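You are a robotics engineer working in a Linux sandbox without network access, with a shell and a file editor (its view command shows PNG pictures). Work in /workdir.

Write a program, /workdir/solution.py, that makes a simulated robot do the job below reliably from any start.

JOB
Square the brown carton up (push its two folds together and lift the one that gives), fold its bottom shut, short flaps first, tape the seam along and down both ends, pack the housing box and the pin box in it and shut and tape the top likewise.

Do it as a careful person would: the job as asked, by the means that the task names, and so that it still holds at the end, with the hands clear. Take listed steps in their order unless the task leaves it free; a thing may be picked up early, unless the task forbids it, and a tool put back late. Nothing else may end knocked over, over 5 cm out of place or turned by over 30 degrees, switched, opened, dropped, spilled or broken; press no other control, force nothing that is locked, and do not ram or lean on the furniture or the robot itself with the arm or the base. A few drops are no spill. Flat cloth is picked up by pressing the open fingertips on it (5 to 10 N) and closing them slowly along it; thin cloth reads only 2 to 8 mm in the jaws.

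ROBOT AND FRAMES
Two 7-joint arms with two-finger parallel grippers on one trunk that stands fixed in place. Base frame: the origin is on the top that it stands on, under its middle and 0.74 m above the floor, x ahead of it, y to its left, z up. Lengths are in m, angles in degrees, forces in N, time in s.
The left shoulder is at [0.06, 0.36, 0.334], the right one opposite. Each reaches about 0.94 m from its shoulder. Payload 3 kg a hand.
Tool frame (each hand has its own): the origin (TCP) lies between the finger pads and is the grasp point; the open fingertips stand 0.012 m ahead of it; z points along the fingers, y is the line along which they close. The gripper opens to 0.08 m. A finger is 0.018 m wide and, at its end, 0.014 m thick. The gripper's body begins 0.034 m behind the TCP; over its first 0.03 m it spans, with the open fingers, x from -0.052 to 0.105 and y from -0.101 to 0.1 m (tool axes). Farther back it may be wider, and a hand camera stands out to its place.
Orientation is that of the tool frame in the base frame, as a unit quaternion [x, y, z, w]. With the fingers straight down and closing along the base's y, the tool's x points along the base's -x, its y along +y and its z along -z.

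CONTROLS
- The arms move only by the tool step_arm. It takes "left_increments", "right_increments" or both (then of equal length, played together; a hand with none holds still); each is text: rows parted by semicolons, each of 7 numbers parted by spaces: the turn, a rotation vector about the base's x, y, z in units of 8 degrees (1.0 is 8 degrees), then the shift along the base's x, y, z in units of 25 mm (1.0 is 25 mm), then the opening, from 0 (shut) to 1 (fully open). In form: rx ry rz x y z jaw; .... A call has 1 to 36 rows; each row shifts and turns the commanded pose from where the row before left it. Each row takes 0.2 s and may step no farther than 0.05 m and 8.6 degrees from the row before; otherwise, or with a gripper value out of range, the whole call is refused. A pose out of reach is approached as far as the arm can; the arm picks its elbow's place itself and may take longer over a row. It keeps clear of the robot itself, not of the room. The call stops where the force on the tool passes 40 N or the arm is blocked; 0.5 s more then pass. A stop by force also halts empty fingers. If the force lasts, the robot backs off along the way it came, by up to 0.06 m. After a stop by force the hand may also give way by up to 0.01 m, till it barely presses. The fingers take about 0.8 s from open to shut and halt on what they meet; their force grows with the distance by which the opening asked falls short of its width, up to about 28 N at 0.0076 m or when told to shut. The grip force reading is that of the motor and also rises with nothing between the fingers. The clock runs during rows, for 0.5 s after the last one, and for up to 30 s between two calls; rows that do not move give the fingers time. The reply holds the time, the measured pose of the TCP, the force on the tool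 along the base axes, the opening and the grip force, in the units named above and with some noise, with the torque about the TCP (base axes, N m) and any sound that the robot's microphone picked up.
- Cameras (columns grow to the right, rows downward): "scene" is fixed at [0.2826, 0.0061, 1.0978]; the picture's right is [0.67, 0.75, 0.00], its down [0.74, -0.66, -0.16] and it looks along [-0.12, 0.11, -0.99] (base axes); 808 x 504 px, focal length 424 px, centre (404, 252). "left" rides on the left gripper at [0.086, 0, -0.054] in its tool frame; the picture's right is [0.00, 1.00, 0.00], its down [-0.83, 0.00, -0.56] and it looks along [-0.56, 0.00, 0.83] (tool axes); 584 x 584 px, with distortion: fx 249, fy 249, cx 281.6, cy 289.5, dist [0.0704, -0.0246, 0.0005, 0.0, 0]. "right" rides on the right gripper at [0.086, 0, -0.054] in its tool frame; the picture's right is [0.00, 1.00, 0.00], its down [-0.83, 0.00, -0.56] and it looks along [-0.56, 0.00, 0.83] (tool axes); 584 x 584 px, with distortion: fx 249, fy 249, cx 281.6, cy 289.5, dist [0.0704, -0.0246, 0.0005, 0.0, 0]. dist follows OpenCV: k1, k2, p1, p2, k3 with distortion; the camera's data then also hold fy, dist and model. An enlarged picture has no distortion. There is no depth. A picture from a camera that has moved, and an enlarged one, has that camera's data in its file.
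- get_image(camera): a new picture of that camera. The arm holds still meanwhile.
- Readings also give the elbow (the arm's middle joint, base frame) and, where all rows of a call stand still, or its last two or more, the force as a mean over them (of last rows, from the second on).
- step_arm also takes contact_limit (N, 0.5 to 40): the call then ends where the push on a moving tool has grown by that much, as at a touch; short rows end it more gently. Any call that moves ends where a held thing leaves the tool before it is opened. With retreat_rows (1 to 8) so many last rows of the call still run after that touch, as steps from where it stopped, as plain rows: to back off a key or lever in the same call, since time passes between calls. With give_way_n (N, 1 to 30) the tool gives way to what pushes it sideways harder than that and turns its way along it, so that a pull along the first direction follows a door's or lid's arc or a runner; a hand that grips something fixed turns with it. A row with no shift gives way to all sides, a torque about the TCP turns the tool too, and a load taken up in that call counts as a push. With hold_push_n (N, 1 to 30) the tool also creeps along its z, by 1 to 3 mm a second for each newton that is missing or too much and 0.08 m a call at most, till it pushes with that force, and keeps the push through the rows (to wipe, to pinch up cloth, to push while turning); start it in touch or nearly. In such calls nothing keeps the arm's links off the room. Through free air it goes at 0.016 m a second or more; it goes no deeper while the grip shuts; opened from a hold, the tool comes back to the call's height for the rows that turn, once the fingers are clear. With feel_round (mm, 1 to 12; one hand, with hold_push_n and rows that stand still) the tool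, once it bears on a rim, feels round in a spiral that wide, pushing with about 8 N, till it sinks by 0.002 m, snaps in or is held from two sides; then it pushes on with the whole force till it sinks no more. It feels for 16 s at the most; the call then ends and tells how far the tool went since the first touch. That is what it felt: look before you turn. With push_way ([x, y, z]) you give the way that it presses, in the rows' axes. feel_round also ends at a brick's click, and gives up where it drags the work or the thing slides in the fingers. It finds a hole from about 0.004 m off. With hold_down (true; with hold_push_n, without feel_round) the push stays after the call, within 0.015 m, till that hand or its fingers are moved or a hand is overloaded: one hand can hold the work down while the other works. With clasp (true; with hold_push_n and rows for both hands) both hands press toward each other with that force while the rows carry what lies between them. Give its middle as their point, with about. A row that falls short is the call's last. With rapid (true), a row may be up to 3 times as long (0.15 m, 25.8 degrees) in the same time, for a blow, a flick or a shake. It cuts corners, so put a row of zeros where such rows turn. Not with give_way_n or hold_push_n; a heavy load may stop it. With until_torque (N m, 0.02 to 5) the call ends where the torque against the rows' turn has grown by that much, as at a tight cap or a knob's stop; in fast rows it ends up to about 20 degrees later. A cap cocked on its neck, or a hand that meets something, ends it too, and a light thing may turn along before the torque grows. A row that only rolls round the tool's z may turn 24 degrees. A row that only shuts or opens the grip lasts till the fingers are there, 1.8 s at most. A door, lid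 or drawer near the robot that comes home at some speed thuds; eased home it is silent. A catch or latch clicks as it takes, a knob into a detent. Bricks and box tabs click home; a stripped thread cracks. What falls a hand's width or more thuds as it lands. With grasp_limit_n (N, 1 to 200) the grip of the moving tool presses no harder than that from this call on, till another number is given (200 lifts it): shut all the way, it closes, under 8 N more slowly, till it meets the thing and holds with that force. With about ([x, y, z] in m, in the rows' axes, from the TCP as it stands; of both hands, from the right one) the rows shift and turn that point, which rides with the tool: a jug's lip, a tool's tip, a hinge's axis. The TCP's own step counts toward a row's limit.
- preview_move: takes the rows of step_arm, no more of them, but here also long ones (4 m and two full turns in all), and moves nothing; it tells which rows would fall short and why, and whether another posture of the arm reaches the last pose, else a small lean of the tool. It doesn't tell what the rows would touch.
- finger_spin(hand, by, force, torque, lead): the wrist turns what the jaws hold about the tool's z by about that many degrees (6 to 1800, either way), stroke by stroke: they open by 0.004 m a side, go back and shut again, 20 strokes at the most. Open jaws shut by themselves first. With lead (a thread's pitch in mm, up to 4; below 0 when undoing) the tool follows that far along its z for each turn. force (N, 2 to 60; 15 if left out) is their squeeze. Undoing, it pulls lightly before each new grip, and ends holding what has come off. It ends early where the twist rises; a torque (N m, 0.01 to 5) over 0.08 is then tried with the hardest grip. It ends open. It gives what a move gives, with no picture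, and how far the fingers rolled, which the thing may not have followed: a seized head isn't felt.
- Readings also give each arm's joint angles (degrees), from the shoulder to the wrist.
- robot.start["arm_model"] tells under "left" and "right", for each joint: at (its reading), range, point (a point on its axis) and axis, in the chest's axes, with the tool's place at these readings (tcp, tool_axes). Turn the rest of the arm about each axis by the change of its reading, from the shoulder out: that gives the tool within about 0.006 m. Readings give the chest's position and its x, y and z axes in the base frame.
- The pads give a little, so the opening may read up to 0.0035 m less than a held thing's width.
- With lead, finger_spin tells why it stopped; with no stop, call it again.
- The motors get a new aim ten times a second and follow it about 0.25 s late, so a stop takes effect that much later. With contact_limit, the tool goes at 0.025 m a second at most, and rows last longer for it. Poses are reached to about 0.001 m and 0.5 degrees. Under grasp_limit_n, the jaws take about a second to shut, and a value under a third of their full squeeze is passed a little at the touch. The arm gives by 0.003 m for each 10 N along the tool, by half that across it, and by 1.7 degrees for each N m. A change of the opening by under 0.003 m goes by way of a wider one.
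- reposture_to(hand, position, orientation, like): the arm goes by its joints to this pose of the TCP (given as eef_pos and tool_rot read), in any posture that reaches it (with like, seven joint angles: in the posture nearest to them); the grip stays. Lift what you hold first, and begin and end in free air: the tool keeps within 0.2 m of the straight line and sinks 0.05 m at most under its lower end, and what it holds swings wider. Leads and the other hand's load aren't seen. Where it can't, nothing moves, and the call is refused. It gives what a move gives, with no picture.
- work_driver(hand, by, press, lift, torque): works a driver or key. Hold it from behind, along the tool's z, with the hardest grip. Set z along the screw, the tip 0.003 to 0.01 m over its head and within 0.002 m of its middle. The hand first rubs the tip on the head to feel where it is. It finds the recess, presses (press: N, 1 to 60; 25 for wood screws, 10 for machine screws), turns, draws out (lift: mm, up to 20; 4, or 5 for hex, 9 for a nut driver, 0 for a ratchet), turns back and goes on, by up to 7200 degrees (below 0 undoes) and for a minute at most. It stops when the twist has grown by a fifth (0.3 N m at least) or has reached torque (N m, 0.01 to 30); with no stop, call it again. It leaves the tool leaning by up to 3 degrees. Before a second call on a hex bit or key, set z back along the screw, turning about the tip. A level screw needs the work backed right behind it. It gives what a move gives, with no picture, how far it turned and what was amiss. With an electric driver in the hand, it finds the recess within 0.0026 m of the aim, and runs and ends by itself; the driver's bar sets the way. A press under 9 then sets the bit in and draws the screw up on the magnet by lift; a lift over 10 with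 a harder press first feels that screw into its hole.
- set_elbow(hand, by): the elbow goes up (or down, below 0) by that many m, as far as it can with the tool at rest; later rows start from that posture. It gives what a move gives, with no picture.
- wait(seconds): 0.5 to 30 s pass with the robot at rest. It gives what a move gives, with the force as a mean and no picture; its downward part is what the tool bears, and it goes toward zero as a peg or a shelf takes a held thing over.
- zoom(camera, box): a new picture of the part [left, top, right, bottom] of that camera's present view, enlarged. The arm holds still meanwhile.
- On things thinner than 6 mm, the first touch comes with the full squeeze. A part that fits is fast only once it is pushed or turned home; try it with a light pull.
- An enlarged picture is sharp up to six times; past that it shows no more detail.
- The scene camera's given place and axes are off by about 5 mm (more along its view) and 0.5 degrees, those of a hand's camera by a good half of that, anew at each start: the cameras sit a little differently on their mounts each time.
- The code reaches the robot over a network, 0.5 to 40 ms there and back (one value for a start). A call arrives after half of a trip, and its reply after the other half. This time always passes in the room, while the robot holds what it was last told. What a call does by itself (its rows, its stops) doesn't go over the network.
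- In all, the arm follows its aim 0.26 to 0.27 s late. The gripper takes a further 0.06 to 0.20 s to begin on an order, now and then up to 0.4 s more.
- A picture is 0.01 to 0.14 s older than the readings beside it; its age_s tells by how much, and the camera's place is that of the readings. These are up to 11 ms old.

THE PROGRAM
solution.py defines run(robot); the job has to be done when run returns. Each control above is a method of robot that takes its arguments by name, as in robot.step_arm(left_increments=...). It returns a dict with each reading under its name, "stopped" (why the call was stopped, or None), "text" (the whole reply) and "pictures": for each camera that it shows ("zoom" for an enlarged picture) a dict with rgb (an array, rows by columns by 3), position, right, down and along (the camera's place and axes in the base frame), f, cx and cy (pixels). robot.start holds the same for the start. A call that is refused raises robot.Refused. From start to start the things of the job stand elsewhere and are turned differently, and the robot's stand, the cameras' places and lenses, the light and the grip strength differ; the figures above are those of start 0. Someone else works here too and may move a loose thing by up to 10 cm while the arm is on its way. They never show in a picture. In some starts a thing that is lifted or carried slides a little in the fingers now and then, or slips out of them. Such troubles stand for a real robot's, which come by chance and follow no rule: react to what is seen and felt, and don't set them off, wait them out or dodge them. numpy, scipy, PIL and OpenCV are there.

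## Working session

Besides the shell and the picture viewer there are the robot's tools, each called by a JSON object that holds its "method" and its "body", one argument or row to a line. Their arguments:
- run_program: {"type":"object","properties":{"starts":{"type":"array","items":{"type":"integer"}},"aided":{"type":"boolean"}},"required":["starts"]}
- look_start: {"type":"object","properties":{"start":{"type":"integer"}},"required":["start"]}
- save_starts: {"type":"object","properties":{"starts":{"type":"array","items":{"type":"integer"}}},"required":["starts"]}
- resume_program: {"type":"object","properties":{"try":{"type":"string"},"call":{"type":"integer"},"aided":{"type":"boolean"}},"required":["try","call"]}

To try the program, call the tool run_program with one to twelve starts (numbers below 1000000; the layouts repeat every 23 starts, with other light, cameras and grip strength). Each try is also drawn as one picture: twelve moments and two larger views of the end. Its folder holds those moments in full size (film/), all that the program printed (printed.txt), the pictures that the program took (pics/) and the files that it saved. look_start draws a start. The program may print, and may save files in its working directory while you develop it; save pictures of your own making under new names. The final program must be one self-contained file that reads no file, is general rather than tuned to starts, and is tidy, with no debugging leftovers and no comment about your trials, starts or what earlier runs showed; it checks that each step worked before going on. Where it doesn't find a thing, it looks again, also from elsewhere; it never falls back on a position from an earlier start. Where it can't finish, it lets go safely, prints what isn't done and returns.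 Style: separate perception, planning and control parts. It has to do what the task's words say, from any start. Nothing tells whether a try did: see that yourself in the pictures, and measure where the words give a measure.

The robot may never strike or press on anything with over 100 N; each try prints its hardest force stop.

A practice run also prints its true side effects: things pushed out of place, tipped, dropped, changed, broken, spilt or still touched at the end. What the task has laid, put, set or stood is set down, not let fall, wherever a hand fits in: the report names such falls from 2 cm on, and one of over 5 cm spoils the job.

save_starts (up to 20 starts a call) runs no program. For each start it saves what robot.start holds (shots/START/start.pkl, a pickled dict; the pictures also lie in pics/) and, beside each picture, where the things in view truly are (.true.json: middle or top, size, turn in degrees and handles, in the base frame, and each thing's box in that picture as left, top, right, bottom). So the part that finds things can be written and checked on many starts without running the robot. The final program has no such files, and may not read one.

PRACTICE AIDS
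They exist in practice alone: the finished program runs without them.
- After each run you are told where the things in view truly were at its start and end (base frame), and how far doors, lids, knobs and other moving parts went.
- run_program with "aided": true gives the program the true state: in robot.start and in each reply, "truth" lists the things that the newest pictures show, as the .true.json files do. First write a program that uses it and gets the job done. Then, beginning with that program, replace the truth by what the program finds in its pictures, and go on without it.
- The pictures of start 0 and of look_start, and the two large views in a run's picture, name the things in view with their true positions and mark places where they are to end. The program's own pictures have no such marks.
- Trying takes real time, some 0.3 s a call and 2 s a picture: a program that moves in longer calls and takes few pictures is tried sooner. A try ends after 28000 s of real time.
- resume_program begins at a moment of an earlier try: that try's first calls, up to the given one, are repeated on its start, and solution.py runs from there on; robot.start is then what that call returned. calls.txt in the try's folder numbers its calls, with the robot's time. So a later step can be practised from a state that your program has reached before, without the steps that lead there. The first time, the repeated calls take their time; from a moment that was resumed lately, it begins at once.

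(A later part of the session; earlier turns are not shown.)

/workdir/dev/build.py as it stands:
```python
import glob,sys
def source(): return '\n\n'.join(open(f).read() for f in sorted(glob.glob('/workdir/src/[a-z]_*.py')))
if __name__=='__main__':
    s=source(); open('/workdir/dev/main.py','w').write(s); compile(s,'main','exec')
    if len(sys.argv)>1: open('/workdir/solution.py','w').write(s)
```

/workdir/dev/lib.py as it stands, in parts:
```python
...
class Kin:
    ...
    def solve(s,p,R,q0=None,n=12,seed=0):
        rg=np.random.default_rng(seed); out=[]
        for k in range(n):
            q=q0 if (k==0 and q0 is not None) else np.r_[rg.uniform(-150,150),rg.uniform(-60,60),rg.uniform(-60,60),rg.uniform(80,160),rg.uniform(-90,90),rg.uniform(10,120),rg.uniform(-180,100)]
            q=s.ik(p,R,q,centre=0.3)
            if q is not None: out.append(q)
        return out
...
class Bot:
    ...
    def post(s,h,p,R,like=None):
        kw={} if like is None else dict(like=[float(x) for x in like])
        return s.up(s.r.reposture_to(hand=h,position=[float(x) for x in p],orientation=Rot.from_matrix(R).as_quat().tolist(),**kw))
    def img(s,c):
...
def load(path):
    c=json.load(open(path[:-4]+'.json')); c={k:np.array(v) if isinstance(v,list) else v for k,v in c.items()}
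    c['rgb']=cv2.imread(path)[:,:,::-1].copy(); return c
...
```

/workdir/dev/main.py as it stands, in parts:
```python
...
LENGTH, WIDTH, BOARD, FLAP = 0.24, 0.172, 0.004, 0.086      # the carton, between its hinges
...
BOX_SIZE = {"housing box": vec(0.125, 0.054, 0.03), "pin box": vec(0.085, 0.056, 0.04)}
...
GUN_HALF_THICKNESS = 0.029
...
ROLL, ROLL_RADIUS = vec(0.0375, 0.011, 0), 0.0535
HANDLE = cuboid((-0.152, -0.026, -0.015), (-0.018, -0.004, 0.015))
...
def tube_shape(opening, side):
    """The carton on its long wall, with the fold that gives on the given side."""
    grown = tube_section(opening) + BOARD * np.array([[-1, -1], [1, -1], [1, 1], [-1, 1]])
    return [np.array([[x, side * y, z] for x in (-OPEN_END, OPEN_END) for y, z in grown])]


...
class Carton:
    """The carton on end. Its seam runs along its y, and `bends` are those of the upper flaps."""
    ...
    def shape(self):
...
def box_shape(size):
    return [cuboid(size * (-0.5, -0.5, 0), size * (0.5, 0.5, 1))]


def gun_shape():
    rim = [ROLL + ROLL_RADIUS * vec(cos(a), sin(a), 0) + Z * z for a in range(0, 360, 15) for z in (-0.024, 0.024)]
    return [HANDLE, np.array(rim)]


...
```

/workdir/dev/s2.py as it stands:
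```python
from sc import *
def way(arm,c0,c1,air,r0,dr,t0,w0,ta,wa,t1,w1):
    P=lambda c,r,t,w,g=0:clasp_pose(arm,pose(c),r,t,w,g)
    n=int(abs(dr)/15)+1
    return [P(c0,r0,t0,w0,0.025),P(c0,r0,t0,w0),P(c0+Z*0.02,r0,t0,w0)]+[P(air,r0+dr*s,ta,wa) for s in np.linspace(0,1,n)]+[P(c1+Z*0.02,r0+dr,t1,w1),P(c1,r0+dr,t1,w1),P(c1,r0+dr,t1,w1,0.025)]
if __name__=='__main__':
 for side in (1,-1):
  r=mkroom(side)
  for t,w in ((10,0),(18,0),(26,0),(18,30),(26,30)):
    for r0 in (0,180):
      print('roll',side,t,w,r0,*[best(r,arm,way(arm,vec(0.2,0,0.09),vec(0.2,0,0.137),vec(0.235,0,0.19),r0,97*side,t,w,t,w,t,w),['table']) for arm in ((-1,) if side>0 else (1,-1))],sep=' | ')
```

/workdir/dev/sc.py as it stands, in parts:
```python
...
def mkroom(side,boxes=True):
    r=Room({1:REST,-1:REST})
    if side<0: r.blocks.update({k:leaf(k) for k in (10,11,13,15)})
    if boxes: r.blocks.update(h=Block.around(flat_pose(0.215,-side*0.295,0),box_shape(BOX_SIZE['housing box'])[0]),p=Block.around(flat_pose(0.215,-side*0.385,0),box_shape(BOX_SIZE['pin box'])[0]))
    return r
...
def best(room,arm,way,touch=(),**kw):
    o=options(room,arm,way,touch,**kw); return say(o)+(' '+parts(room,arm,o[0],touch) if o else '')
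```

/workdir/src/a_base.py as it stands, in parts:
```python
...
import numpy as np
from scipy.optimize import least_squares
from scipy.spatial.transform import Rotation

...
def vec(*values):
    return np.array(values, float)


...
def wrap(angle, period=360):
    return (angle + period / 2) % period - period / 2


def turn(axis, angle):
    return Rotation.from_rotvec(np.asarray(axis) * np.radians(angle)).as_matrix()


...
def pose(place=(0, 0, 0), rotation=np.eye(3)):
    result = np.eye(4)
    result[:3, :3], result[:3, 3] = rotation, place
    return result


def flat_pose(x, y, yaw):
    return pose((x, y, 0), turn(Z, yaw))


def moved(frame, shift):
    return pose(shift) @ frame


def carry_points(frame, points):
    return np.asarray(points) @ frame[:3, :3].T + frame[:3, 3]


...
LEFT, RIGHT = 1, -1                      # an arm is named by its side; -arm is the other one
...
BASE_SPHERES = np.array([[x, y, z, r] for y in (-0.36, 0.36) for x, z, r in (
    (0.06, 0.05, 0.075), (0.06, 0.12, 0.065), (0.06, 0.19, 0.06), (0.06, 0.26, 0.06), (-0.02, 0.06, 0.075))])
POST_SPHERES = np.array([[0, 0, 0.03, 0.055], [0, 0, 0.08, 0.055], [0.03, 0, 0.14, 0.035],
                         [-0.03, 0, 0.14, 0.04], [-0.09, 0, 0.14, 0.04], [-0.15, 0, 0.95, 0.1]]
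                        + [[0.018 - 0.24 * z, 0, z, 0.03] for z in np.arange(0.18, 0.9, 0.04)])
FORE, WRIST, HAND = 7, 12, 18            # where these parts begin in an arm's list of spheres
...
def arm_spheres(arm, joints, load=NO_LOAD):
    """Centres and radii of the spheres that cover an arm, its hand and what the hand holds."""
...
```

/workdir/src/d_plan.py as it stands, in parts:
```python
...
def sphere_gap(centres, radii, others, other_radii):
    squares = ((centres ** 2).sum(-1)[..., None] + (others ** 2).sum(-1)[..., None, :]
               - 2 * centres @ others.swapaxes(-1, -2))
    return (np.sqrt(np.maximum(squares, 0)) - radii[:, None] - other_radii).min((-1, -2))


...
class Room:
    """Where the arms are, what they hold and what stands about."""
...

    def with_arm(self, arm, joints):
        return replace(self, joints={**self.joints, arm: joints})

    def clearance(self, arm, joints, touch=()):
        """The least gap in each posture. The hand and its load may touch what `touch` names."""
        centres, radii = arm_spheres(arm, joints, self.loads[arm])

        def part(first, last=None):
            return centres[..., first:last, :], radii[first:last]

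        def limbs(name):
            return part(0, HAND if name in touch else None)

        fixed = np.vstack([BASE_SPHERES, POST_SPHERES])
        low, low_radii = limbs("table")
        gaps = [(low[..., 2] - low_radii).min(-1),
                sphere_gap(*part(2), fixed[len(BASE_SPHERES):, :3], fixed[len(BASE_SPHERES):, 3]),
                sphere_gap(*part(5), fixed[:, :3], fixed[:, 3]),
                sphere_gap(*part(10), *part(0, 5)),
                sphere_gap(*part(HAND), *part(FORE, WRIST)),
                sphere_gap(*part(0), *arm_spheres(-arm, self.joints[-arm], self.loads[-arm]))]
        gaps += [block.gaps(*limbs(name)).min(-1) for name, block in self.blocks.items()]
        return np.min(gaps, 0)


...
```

```bash
cd /workdir/dev && cat > s3.py <<'E'
from s2 import *
side=-1; r=mkroom(side)
for (t,w),(t1,w1) in (((26,0),(26,0)),((26,0),(26,12)),((26,12),(26,12)),((26,8),(26,20)),((30,10),(30,10)),((30,15),(30,15)),((22,0),(22,12))):
  for r0 in (176,):
    print('flip',t,w,t1,w1,r0,*[best(r,arm,way(arm,vec(0.2,0,0.117),vec(0.2,0,0.075),vec(0.235,0,0.18),r0,-194,t,w,t,w,t1,w1),['table']) for arm in (1,-1)],sep='\n   ')
E
python3 s3.py | tr '\n' ' ' | sed 's/flip/\nflip/g; s/  */ /g'
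```

```text
flip 26 0 26 0 176 -0.07 n0 [-93, 69, 49, 169, -6, 46, -126]->[-56, 48, 42, 161, 41, 55, 28] jm:2.597 dex:0.077 tab:0.028 htab:0.009 h:-0.002 p:0.006 0.47 n0 [-52, 33, 45, 165, 52, 66, -170]->[-39, 40, 32, 160, 53, 65, 19] jm:7.569 dex:0.072 tab:0.028 htab:0.009 13:0.015 
flip 26 0 26 12 176 0.35 n0 [-65, 41, 52, 166, 43, 59, -163]->[-45, 37, 38, 163, 54, 59, 22] jm:6.191 dex:0.067 htab:0.009 h:0.010 p:0.020 0.55 n3 [-26, 25, 25, 163, 61, 78, -176]->[-19, 30, 19, 161, 64, 72, 15] jm:8.880 dex:0.125 htab:0.009 13:0.020 
flip 26 12 26 12 176 0.35 n0 [-50, 25, 46, 167, 58, 67, -170]->[-42, 36, 37, 163, 55, 61, 21] jm:5.636 dex:0.064 htab:0.017 h:0.010 p:0.020 0.42 n0 [-8, 17, 10, 166, 67, 81, -176]->[-6, 28, 8, 161, 68, 78, 13] jm:6.647 dex:0.132 htab:0.017 13:0.016 
flip 26 8 26 20 176 0.57 n11 [82, 54, -63, 162, 87, 133, -188]->[84, 61, -58, 162, 96, 133, 8] jm:9.126 dex:0.084 htab:0.014 h:0.018 p:0.029 0.56 n11 [-98, -54, 117, 162, 87, 133, -188]->[-96, -61, 122, 162, 96, 133, 8] jm:9.126 dex:0.084 htab:0.014 13:0.017 
flip 30 10 30 10 176 0.33 n0 [121, -32, -127, 166, 48, 62, -162]->[136, -38, -141, 161, 49, 60, 25] jm:6.799 dex:0.050 htab:0.017 h:0.010 p:0.029 0.53 n2 [-31, 21, 32, 164, 59, 75, -171]->[-26, 31, 26, 160, 58, 69, 19] jm:8.462 dex:0.114 htab:0.017 13:0.016 
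flip 30 15 30 15 176 0.53 n12 [68, 30, -55, 163, 77, 106, -180]->[66, 44, -49, 158, 83, 113, 7] jm:8.746 dex:0.030 htab:0.020 h:0.016 p:0.035 0.47 n0 [-10, 16, 14, 165, 64, 79, -172]->[-8, 27, 12, 161, 65, 75, 16] jm:7.581 dex:0.134 htab:0.020 13:0.018 
flip 22 0 22 12 176 0.29 n0 [-64, 39, 50, 168, 49, 59, -168]->[-47, 38, 38, 164, 57, 58, 19] jm:4.675 dex:0.059 htab:0.009 h:0.009 p:0.010 0.47 n0 [19, 23, -15, 164, 72, 94, -184]->[23, 30, -16, 161, 77, 91, 7] jm:7.646 dex:0.118 htab:0.009 13:0.014 
```

```bash
cd /workdir/dev && cat > col.py <<'E'
from lib import *
def tint(rgb):
    L=np.log(cv2.GaussianBlur(rgb.astype(np.float32),(0,0),0.8)+6); t=L[...,[0,2]]-L[...,1:2]; g=np.zeros(2)
    ok=(rgb[...,1]>50)&(rgb.max(-1)<245)
    for r in (0.3,0.15,0.1): g=np.median(t[ok&(np.linalg.norm(t-g,axis=-1)<r)],0)
    return t-g,g
img=np.zeros((900,900,3),np.uint8)+40
G=[]
for s in list(range(25))+[46]:
  for cam in ('scene','left','right'):
    c=load(f'../shots/{s}/pics/000_{cam}.png'); t,g=tint(c['rgb']); G.append(g)
    m=(c['rgb'].max(-1)>30); px=np.clip((t[m]*300+450).astype(int),0,899); img[899-px[:,1],px[:,0]]=np.clip(c['rgb'][m][:,::-1]*1.4,0,255)
for v in np.arange(-1.25,1.3,0.25):
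    k=int(v*300+450); cv2.line(img,(k,0),(k,899),(90,90,90),1); cv2.line(img,(0,k),(899,k),(90,90,90),1); cv2.putText(img,f'{v:.2f}',(k,895),0,0.4,(0,255,255)); cv2.putText(img,f'{v:.2f}',(0,899-k),0,0.4,(0,255,255))
cv2.imwrite('../view/a.png',img); print(np.min(G,0),np.max(G,0))
E
python3 col.py
```

```text
[-0.0748 -0.1816] [ 0.1066 -0.0222]
```

View /workdir/view/a.png

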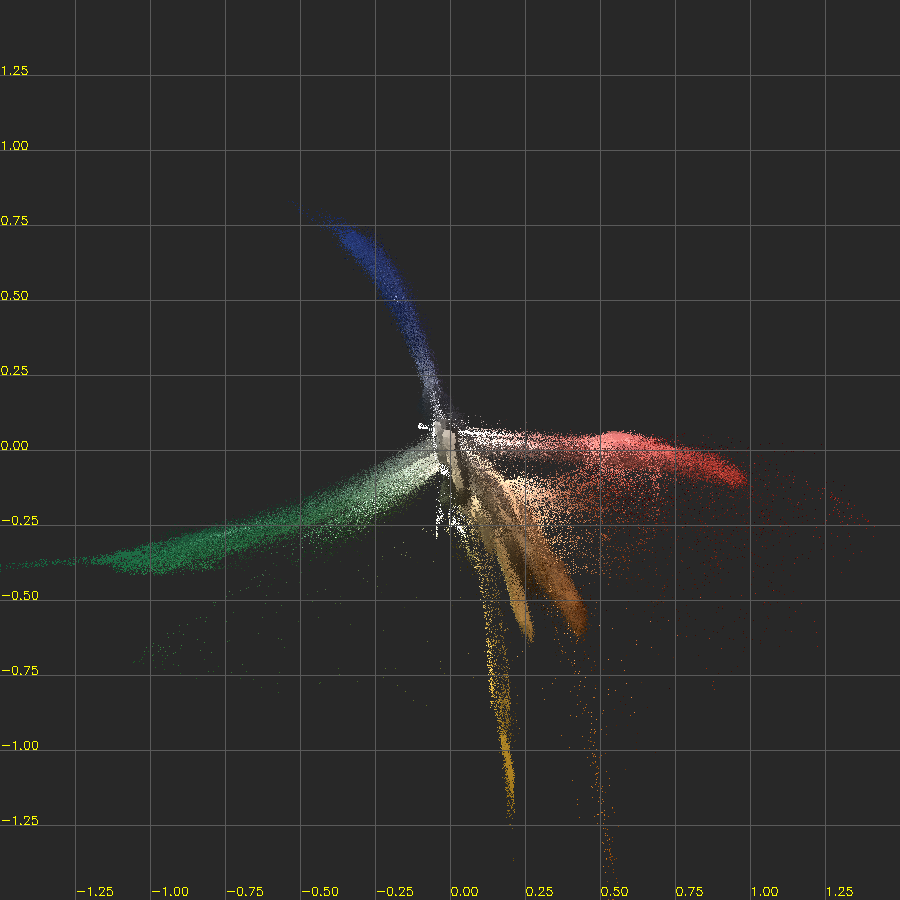

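```bash
cd /workdir && grep -h -o -i "stop[a-z]*[: ][^'\"]*" runs/*/printed.txt | cut -c1-130 | sed 's/[0-9.]\+/#/g' | sort | uniq -c | sort -rn | head -12; grep -h -i "left the\|heard" runs/*/printed.txt | grep -o -i "[^'\"]*\(left the\|heard\)[^'\"]*" | cut -c1-170 | sed 's/[0-9.]\+/#/g' | sort | uniq -c | sort -rn | head -12; tail -5 runs/044_start0/calls.txt | cut -c1-200; grep -n -B3 -A3 "left the" runs/01[0-3]*/printed.txt | cut -c1-260 | head -20
```

```text
     59 stops so far: #, the hardest at # N
      6 stopped in row # (left hand): the force on the tool changed by as much 
      2 stopped in row # (right hand): the force on the tool passed 
      2 stopped in row # (right hand): the force on the tool changed by as much as was asked; the commanded pose now lies on the row
      2 stopped in row # (left hand): the force on the tool passed i
      2 stopped in row # (left hand): the force on the tool changed by as muc 
      2 stopped in row # (left hand): the force on the tool changed
      2 stopped (right hand): the force on the tool passed its limit at # N (the readings are from after the stop); the commanded pose is
      2 stopped (right hand): the force on the tool passed its limit at # N ( 
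      1 stopped in row # (right hand): the force on the tool passed its limit  
      1 stopped in row # (right hand): the force on the tool passed
      1 stopped in row # (right hand): the force on the tool changed by as mu 
     24 heard: rip
      5 heard: snap
      1 heard: rip, rip
      1 [#]  l p [# # #] F [-#  #  -#] T [#, #, #] o # # q [-#, #, -#, #, -#, -#, -#] stopped in row # (left hand): the held thing left
355 648.4 s step_arm
356 650.5 s step_arm
357 652.1 s step_arm
358 654.1 s step_arm
359 654.1 s zoom
```

```bash
cd /workdir/src && cat > c_see.py <<'E'
# ======================================================================================
# Perception
# ======================================================================================

# Colour: hue range (degrees, in the plane of log red/green and log blue/green), least tint,
# and whether its patches are convex.
COLOURS = {"brown": (-72, -35, 0.26, False), "red": (-25, 15, 0.33, False), "gun": (-68, 15, 0.3, False),
           "green": (175, 220, 0.33, True), "blue": (95, 130, 0.36, True)}


def tint_of(rgb):
    """Each pixel's colour as a complex number, with the picture's grey at zero."""
    light = np.log(cv2.GaussianBlur(rgb.astype(np.float32), (0, 0), 0.8) + 6)
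    tint = light[..., 0] - light[..., 1] + 1j * (light[..., 2] - light[..., 1])
    pale = tint[(rgb[..., 1] > 50) & (rgb.max(-1) < 245) & (np.abs(tint + 0.07j) < 0.22)]
    if len(pale) < 500:
        return tint
    grey = np.median(pale.real) + 1j * np.percentile(pale.imag, 75)
    return tint - pale[np.argsort(np.abs(pale - grey))[:len(pale) // 3]].mean()


class View:
    """A picture, its camera, and the spheres of the robot that may hide things in it."""

    def __init__(self, picture, blockers, mount=np.eye(4)):
        self.rgb = np.asarray(picture["rgb"])
        self.tint = tint_of(self.rgb)
        self.frame = pose(picture["position"], np.column_stack([picture[k] for k in ("right", "down", "along")])) @ mount
        self.focal = vec(picture["f"], picture.get("fy", picture["f"]))
        self.centre = vec(picture["cx"], picture["cy"])
        self.lens = picture.get("dist", (0, 0, 0, 0, 0))
        self.blockers = blockers
        self._masks, self._distances = {}, {}

    def _plane(self, points):
        local = (points - self.frame[:3, 3]) @ self.frame[:3, :3]
        return local[..., :2] / np.maximum(local[..., 2:], 1e-3)

    def pixels(self, points):
        plane = self._plane(points)
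        r2 = np.minimum((plane ** 2).sum(-1, keepdims=True), 3.0)
        k1, k2, p1, p2, k3 = self.lens
        skew = vec(p2, p1)
        plane = plane * (1 + r2 * (k1 + r2 * (k2 + r2 * k3)) + 2 * (plane @ skew)[..., None]) + r2 * skew
        return self.centre + self.focal * plane

    def read(self, image, points):
        """An image's values where the points appear."""
        columns, rows = np.moveaxis(self.pixels(points), -1, 0)
        return map_coordinates(image, [rows, columns], order=1, mode="nearest")

    def framed(self, points):
        pixels = self.pixels(points)
        return np.all((pixels > 4) & (pixels < vec(*self.rgb.shape[1::-1]) - 5), -1)

    def shows(self, points):
        """Which of the points lie in the picture with no part of the robot before them."""
        rays, centres = points - self.frame[:3, 3], self.blockers[:, :3] - self.frame[:3, 3]
        nearest = np.clip(rays @ centres.T / (rays ** 2).sum(1)[:, None], 0, 1)
        misses = np.linalg.norm(rays[:, None] * nearest[..., None] - centres, axis=-1) > self.blockers[:, 3]
        return self.framed(points) & misses.all(1)

    def mask(self, colour):
        if colour not in self._masks:
            low, high, least, convex = COLOURS[colour]
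            hue = (np.degrees(np.angle(self.tint)) - low) % 360
            raw = ((hue < high - low) & (np.abs(self.tint) > least)).astype(np.uint8)
            raw = cv2.morphologyEx(raw, cv2.MORPH_CLOSE, np.ones((5, 5), np.uint8))
            filled = np.zeros_like(raw)
            for contour in cv2.findContours(raw, cv2.RETR_EXTERNAL, cv2.CHAIN_APPROX_SIMPLE)[0]:
                if cv2.contourArea(contour) > 20:
                    cv2.fillPoly(filled, [cv2.convexHull(contour) if convex else contour], 1)
            self._masks[colour] = filled
        return self._masks[colour]

    def edge_distance(self, colour, points):
        """How many pixels the points lie outside the colour's patches (negative inside)."""
        if colour not in self._distances:
            mask = self.mask(colour)
            inside, outside = (cv2.distanceTransform(m, cv2.DIST_L2, cv2.DIST_MASK_PRECISE) for m in (mask, 1 - mask))
            signed = np.clip(np.where(mask > 0, 0.5 - inside, outside - 0.5), -500, 500)
            self._distances[colour] = cv2.GaussianBlur(signed, (0, 0), 1.0)
        return self.read(self._distances[colour], points)

    def outline(self, solids):
        """Points on the solids' common outline, as weights of their corners."""
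        flat = [(self._plane(solid) * self.focal).astype(np.float32) for solid in solids]
        rings = [cv2.convexHull(points, returnPoints=False)[:, 0] for points in flat]
        firsts = np.cumsum([0] + [len(solid) for solid in solids])
        weights = []
        for solid, points, ring, first in zip(solids, flat, rings, firsts):
            others = [p[r] for p, r in zip(flat, rings) if p is not points]
            for a, b in zip(ring, np.roll(ring, -1)):
                edge = points[b] - points[a]
                outward = vec(edge[1], -edge[0]) / (np.linalg.norm(edge) + 1e-9)
                count = int(min(np.linalg.norm(edge) / 5, 50) + 0.5)
                for part in (np.arange(count) + 0.5) / max(count, 1):
                    probe = self._plane(solid[a] * (1 - part) + solid[b] * part) * self.focal + 2.5 * outward
                    if all(cv2.pointPolygonTest(other, tuple(probe), False) < 0 for other in others):
                        weights.append(np.zeros(firsts[-1]))
                        weights[-1][[first + a, first + b]] = 1 - part, part
        return np.reshape(weights, (-1, firsts[-1]))

    def patches(self, colour, height, least_area):
        """The colour's patches, taken to lie at a height: corners (x, y) of each, largest first."""
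        cell = 0.004
        grid = np.stack([*np.mgrid[-0.3:0.8:cell, -0.95:0.95:cell]], -1)
        points = np.dstack([grid, np.full(grid.shape[:2], height)])
        top_view = (self.read(self.mask(colour), points) * self.framed(points)).astype(np.uint8)
        contours = cv2.findContours(top_view, cv2.RETR_EXTERNAL, cv2.CHAIN_APPROX_SIMPLE)[0]
        large = [c for c in contours if cv2.contourArea(c) * cell ** 2 > least_area]
        return [grid[c[:, 0, 1], c[:, 0, 0]].astype(np.float32) for c in sorted(large, key=cv2.contourArea)[::-1]]


@dataclass
class Match:
    values: np.ndarray
    agreement: float                     # share of the visible outline that lies on the colour's edge
    visible: float                       # share of the outline that is in view

    def good(self, agreement=0.7, visible=0.6):
        return self.agreement >= agreement and self.visible >= visible


def fit(views, colour, shape_of, guess, spread, reach=20):
    """Lays a shape's outline on the edge of a colour, by robust Gauss-Newton steps.

    shape_of(values, view) gives the solids, and `spread` tells how far each value may be
    from its guess. Edges farther than about `reach` pixels don't draw the outline.
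    """
    guess, spread = np.array(guess, float), np.array(spread, float)
    values = guess.copy()
    for scale in np.r_[np.geomspace(reach, 1.2, 12), 1.2, 1.2]:
        chosen, total = [], 0
        for view in views:
            solids = shape_of(values, view)
            weights = view.outline(solids)
            chosen.append(weights[view.shows(weights @ np.vstack(solids))])
            total += len(weights)

        def misses(trial):
            return np.concatenate([view.edge_distance(colour, weights @ np.vstack(shape_of(trial, view)))
                                   for view, weights in zip(views, chosen)])

        now = misses(values)
        if len(now) < 12:
            return Match(values, 0.0, 0.0)
        slopes = np.column_stack([(misses(values + 0.01 * step) - now) / 0.01 for step in np.diag(spread)])
        trust = 1 / (scale * 1.5 * (1 + (now / scale / 1.5) ** 2)) ** 2
        values = values - spread * np.linalg.solve(slopes.T @ (slopes * trust[:, None]) + np.eye(len(guess)),
                                                   slopes.T @ (trust * now) + (values - guess) / spread)
    return Match(values, np.mean(np.abs(now) < 2.5), len(now) / total)


def rectangle_of(patch):
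    """Middle (x, y) of a patch and the direction of its long side."""
    (x, y), (a, b), angle = cv2.minAreaRect(patch)
    return vec(x, y, angle if a > b else angle + 90)


def placed(frame, solids):
    return [carry_points(frame, solid) for solid in solids]


def fit_on_table(view, colour, solids, guesses, height=0.0):
    """The best match (x, y, yaw) of a rigid shape, tried from each guess."""
    def shape_of(values, _):
        return placed(moved(flat_pose(*values), Z * height), solids)
    matches = [fit([view], colour, shape_of, guess, (0.04, 0.04, 20)) for guess in guesses]
    return max(matches, key=lambda m: m.agreement * min(m.visible, 0.5), default=Match(np.zeros(3), 0.0, 0.0))


def find_box(view, colour, size):
    patches = view.patches(colour, size[2], 0.3 * size[0] * size[1])[:3]
    return fit_on_table(view, colour, box_shape(size), [rectangle_of(patch) for patch in patches])


def find_gun(view):
    """Takes each red patch for the roll's hub and swings the handle round it."""
    along_handle = np.linspace(HANDLE.mean(0) - X * 0.06, HANDLE.mean(0) + X * 0.06, 12)
    guesses = []
    for patch in view.patches("red", 2 * GUN_HALF_THICKNESS, 0.0015)[:4]:
        hub = rectangle_of(patch)[:2]
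        trials = [vec(*(hub - (turn(Z, yaw) @ ROLL)[:2]), yaw) for yaw in range(0, 360, 4)]
        hits = [view.read(view.mask("red"), carry_points(flat_pose(*t), along_handle) + Z * 0.04).mean() for t in trials]
        if max(hits) > 0.3:
            guesses.append(trials[np.argmax(hits)])
    return fit_on_table(view, "gun", gun_shape(), guesses, GUN_HALF_THICKNESS)


def find_flat_carton(view):
    """The flat carton's middle, and the yaw at which its length runs along y."""
    guesses = []
    for patch in view.patches("brown", 2 * BOARD, 0.04)[:2]:
        x, y, yaw = rectangle_of(patch)
        guesses += [(x, y + shift, wrap(yaw, 90)) for shift in (0, -0.05, 0.05)]
    return fit_on_table(view, "brown", placed(pose(-Y * WIDTH / 2), tube_shape(2, LEFT)), guesses)


def giving_side(view, frame):
    """The side of the fold that gives: the slits in the flat carton's upper layer lie off it."""
    def darkest(side):
        band = np.array([[(x, -side * (LENGTH - WIDTH) / 2 + dy, 3 * BOARD) for dy in np.arange(-0.014, 0.015, 0.001)]
                         for x in np.r_[0.065:0.125:0.01, -0.125:-0.065:0.01]])
        band = carry_points(frame, band)
        shades = view.read(view.rgb[..., 0], band[view.shows(band[:, 14])]).astype(float)
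        return np.median(shades.min(1) / (np.median(shades, 1) + 1)) if len(shades) else 1.0
    return min((LEFT, RIGHT), key=darkest)


def find_leaflet(view):
    """The frame of the foot of a leaflet that stands ahead, told by its brown drawings; or None."""
    drawings = [p for p in view.patches("brown", 0.0, 0.001) if p[:, 0].min() > 0.3 and cv2.contourArea(p) < 0.015
                and abs(p[:, 1].mean()) < 0.55]
    fronts = np.array([p[p[:, 0].argmin()] for p in drawings]).reshape(-1, 2)
    row = fronts[fronts[:, 0] < fronts[:, 0].min(initial=1) + 0.095]
    if len(row) < 3:
        return None
    slope, _ = np.polyfit(row[:, 1], row[:, 0], 1)
    frame = flat_pose(*row.mean(0), -np.degrees(np.arctan(slope)))
    return frame @ pose(-X * 0.04)


def fit_tube(view, frame, side, opening):
    """The carton on its long wall, near a frame: values x, y, yaw and how far it is open."""
    def shape_of(values, _):
        return placed(flat_pose(*values[:3]), tube_shape(values[3], side))
    return fit([view], "brown", shape_of, (*frame[:2, 3], yaw_of(frame), opening), (0.04, 0.04, 15, 10), reach=40)


def fit_carton(view, guess):
    """The standing carton near a guess, and how well it matches."""
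    def carton_of(values):
        return Carton(*values[:3], guess.middle, values[3], dict(zip(guess.bends, values[4:])))
    limp = [1.0 if bend < 10 or bend > 80 else 6.0 for bend in guess.bends.values()]
    stiff = max(guess.bends.values()) > 80
    match = fit([view], "brown", lambda values, _: placed(flat_pose(*values[:3]), carton_of(values).shape()),
                [guess.x, guess.y, guess.yaw, guess.shear, *guess.bends.values()],
                [0.04, 0.04, 15, 3 if stiff else 10, *limp], reach=40)
    return carton_of(match.values), match
E
python3 - <<'E'
import re
s=open('a_base.py').read()
s=s.replace("from scipy.optimize import least_squares\n","from scipy.ndimage import map_coordinates\n")
s=s.replace("def moved(frame","def yaw_of(frame):\n    return np.degrees(np.arctan2(frame[1, 0], frame[0, 0]))\n\n\ndef moved(frame")
open('a_base.py','w').write(s)
s=open('d_plan.py').read()
s=s.replace("""        low, low_radii = limbs("table")
""","""        low, low_radii = limbs("table")
        other, other_radii = arm_spheres(-arm, np.atleast_2d(self.joints[-arm]), self.loads[-arm])
""").replace("sphere_gap(*part(0), *arm_spheres(-arm, self.joints[-arm], self.loads[-arm]))]","sphere_gap(*part(0), other.reshape(-1, 3), np.tile(other_radii, len(other)))]")
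s=s.replace('''    def with_arm(self, arm, joints):
''','''    def with_arm(self, arm, joints):
        """The same room with an arm in another posture, or in several at once."""
''')
s=s.replace('''    def clearance(self''','''    def blockers(self, camera):
        """Spheres (x, y, z, radius) of all that may stand in a camera's view."""
        spheres = [BASE_SPHERES, POST_SPHERES[POST_SPHERES[:, 2] < 0.9]]
        for arm, joints in self.joints.items():
            own = np.column_stack(arm_spheres(arm, joints, self.loads[arm]))
            spheres.append(np.delete(own, [HAND + 5, HAND + 6], 0) if camera == arm else own)
        return np.vstack(spheres) + (0, 0, 0, 0.006)

    def clearance(self''')
open('d_plan.py','w').write(s)
E
cd ../dev && python3 build.py && cat > p1.py <<'E'
from sc import *
import pickle,json
for s in list(range(25))+[46]:
    d=pickle.load(open(f'../shots/{s}/start.pkl','rb')); T={}
    for c in('scene','left','right'):
        t=json.load(open(f'../shots/{s}/pics/000_{c}.true.json'))
        for x in (t if isinstance(t,list) else t.get('things',t)): T[x['name']]=x
    r=Room({1:np.array(d['left_joint angles']),-1:np.array(d['right_joint angles'])}); t0=time.time()
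    v=View(d['pictures']['scene'],r.blockers(None)); out=f'{s:2d}'
    def e(m,n,per=180):
        q=f'({m.agreement:.2f},{m.visible:.1f})'
        return q+(f"[{(m.values[0]-T[n]['centre'][0])*1e3:.0f},{(m.values[1]-T[n]['centre'][1])*1e3:.0f},{wrap(m.values[2]-T[n]['yaw'],per):.0f}]" if n in T else str(m.values.round(2)))
    c=find_flat_carton(v); L=find_leaflet(v)
    print(s,'H',e(find_box(v,'blue',BOX_SIZE['housing box']),'housing box'),'P',e(find_box(v,'green',BOX_SIZE['pin box']),'pin box'),'G',e(find_gun(v),'red tape gun',360),'C',e(c,''),giving_side(v,flat_pose(*c.values)),'L',None if L is None else (np.linalg.inv(flat_pose(*T['leaflet']['centre'][:2],T['leaflet']['yaw']+90)@pose(-X*0.0965))@L)[:2,3].round(3).tolist()+[round(yaw_of(L)-T['leaflet']['yaw']-90)],f'{time.time()-t0:.1f}s')
E
python3 p1.py
```

```text
0 H (1.00,1.0)[0,12,0] P (1.00,1.0)[1,13,-1] G (0.92,0.7)[  0.08   0.6  190.87] C (0.69,0.8)[ 0.11  0.27 -0.07] 1 L None 0.4s
1 H (1.00,0.6)[-10,-5,1] P (1.00,1.0)[-12,-5,1] G (0.95,0.7)[  0.07   0.53 190.31] C (0.84,0.7)[0.1  0.2  0.21] 1 L None 0.3s
2 H (1.00,1.0)[-0,1,-0] P (1.00,1.0)[0,1,-1] G (0.00,0.0)[-164,586,-10] C (0.94,0.7)[ 0.13 -0.26  0.34] -1 L [0.004, -0.086, -4] 0.3s
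3 H (1.00,1.0)[-2,-2,-0] P (1.00,1.0)[-2,-3,-1] G (0.00,0.0)[0. 0. 0.] C (0.90,0.7)[ 0.12 -0.16 -8.32] -1 L [0.0, -0.073, -5] 0.3s
4 H (1.00,1.0)[-10,-1,0] P (1.00,1.0)[-12,-2,1] G (0.00,0.0)[0. 0. 0.] C (0.71,0.7)[ 0.19 -0.17 18.85] -1 L [-0.01, -0.059, -8] 0.3s
5 H (1.00,1.0)[5,-1,-0] P (1.00,1.0)[6,-6,-1] G (0.00,0.0)[-243,574,3] C (0.93,0.7)[ 0.15 -0.27  0.36] -1 L [0.002, -0.089, -3] 0.3s
6 H (1.00,1.0)[-1,-1,-0] P (1.00,1.0)[-0,-1,-0] G (0.82,0.7)[  0.09   0.54 190.54] C (0.69,0.7)[ 0.11  0.21 -0.22] 1 L None 0.4s
7 H (1.00,1.0)[10,-7,0] P (1.00,1.0)[10,-7,-1] G (0.00,0.0)[0. 0. 0.] C (0.91,0.6)[0.12 0.2  0.14] 1 L None 0.3s
8 H (1.00,1.0)[5,-9,0] P (1.00,1.0)[5,-10,-0] G (0.91,0.7)[  0.09   0.53 191.28] C (0.77,0.7)[ 0.12  0.2  -0.06] 1 L None 0.4s
9 H (1.00,1.0)[6,-7,-1] P (1.00,1.0)[7,-8,-0] G (0.00,0.0)[-164,586,-10] C (0.97,0.7)[ 0.14 -0.27 -0.3 ] -1 L None 0.3s
10 H (1.00,1.0)[14,2,1] P (1.00,1.0)[15,6,1] G (0.00,0.0)[-227,554,-27] C (0.84,0.7)[ 0.18 -0.21 15.38] -1 L [0.055, -0.0, -27] 0.4s
11 H (1.00,1.0)[14,-2,-0] P (1.00,1.0)[15,-2,-0] G (0.00,0.0)[0. 0. 0.] C (0.71,0.7)[ 0.24 -0.19 12.98] -1 L [0.013, -0.066, -6] 0.3s
12 H (1.00,1.0)[-2,7,-0] P (1.00,1.0)[-2,6,-1] G (0.85,0.6)[-6,3,-0] C (0.83,0.8)[ 0.19 -0.23  9.17] -1 L [-0.003, -0.079, -4] 0.4s
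13 H (1.00,1.0)[-0,6,0] P (1.00,1.0)[-1,5,0] G (0.00,0.0)[0. 0. 0.] C (0.73,0.7)[ 0.13 -0.17  5.96] -1 L [0.004, -0.084, -3] 0.4s
14 H (1.00,1.0)[4,-1,0] P (1.00,1.0)[4,0,-0] G (0.00,0.0)[-164,586,-10] C (0.98,0.7)[ 0.14 -0.26  0.46] -1 L None 0.3s
15 H (1.00,1.0)[-4,-18,-0] P (0.75,0.6)[-4,-18,-2] G (0.00,0.0)[-246,492,-3] C (0.00,0.0)[0. 0. 0.] -1 L None 0.2s
16 H (1.00,1.0)[15,9,0] P (1.00,1.0)[16,10,-0] G (0.61,0.6)[  0.1   0.6 191. ] C (0.70,0.8)[0.13 0.27 0.3 ] 1 L None 0.4s
17 H (1.00,1.0)[-6,-6,0] P (1.00,1.0)[-6,-7,-0] G (0.59,0.2)[  0.17   0.52 346.66] C (0.89,0.6)[0.11 0.2  0.09] 1 L None 0.4s
18 H (1.00,1.0)[-10,-2,1] P (1.00,1.0)[-10,-4,1] G (0.96,0.8)[  0.07   0.54 191.14] C (0.86,0.7)[0.1  0.2  0.52] 1 L None 0.4s
19 H (1.00,1.0)[-3,-3,0] P (1.00,1.0)[-3,-3,0] G (0.84,0.7)[  0.08   0.58 191.12] C (0.80,0.7)[0.11 0.25 0.07] 1 L None 0.4s
20 H (1.00,1.0)[-10,-1,0] P (1.00,1.0)[-11,-1,-1] G (0.00,0.0)[0. 0. 0.] C (1.00,0.5)[0.11 0.21 0.02] 1 L None 0.4s
21 H (1.00,1.0)[2,5,-0] P (1.00,1.0)[2,4,0] G (0.00,0.0)[-164,586,-10] C (0.96,0.7)[ 0.13 -0.25 -0.28] -1 L None 0.4s
22 H (1.00,1.0)[-0,-3,-0] P (1.00,1.0)[0,-3,-0] G (0.00,0.0)[0. 0. 0.] C (0.84,0.5)[0.11 0.2  0.01] 1 L None 0.3s
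23 H (0.00,0.0)[-196,172,57] P (1.00,1.0)[-1,10,0] G (0.90,0.8)[  0.08   0.59 191.23] C (0.66,0.8)[ 0.11  0.27 -0.06] 1 L None 0.4s
24 H (1.00,1.0)[-7,6,1] P (1.00,1.0)[-6,6,0] G (0.00,0.0)[0. 0. 0.] C (0.67,0.7)[0.1  0.21 0.26] 1 L None 0.4s
46 H (1.00,0.9)[-2,-9,0] P (1.00,1.0)[-2,-9,-1] G (0.97,0.7)[  0.08   0.57 190.37] C (0.75,0.7)[0.11 0.25 0.1 ] 1 L None 0.4s
```

```bash
cd /workdir; ls; ls src dev; wc -l src/*.py
```

```text
dev
pics
runs
shots
solution.py
src
start0
view
dev:
__pycache__
build.py
cl.py
col.py
film.py
kin.py
lib.py
main.py
p1.py
reach.py
s1.py
s2.py
s3.py
sc.py
sheet.py
sq.py
t.py
t2.py
t3.py
t4.py
t5.py
t6.py
t7.py

src:
a_base.py
b_shapes.py
c_see.py
d_plan.py
e_ways.py
  245 src/a_base.py
   76 src/b_shapes.py
  240 src/c_see.py
  132 src/d_plan.py
   86 src/e_ways.py
  779 total
```

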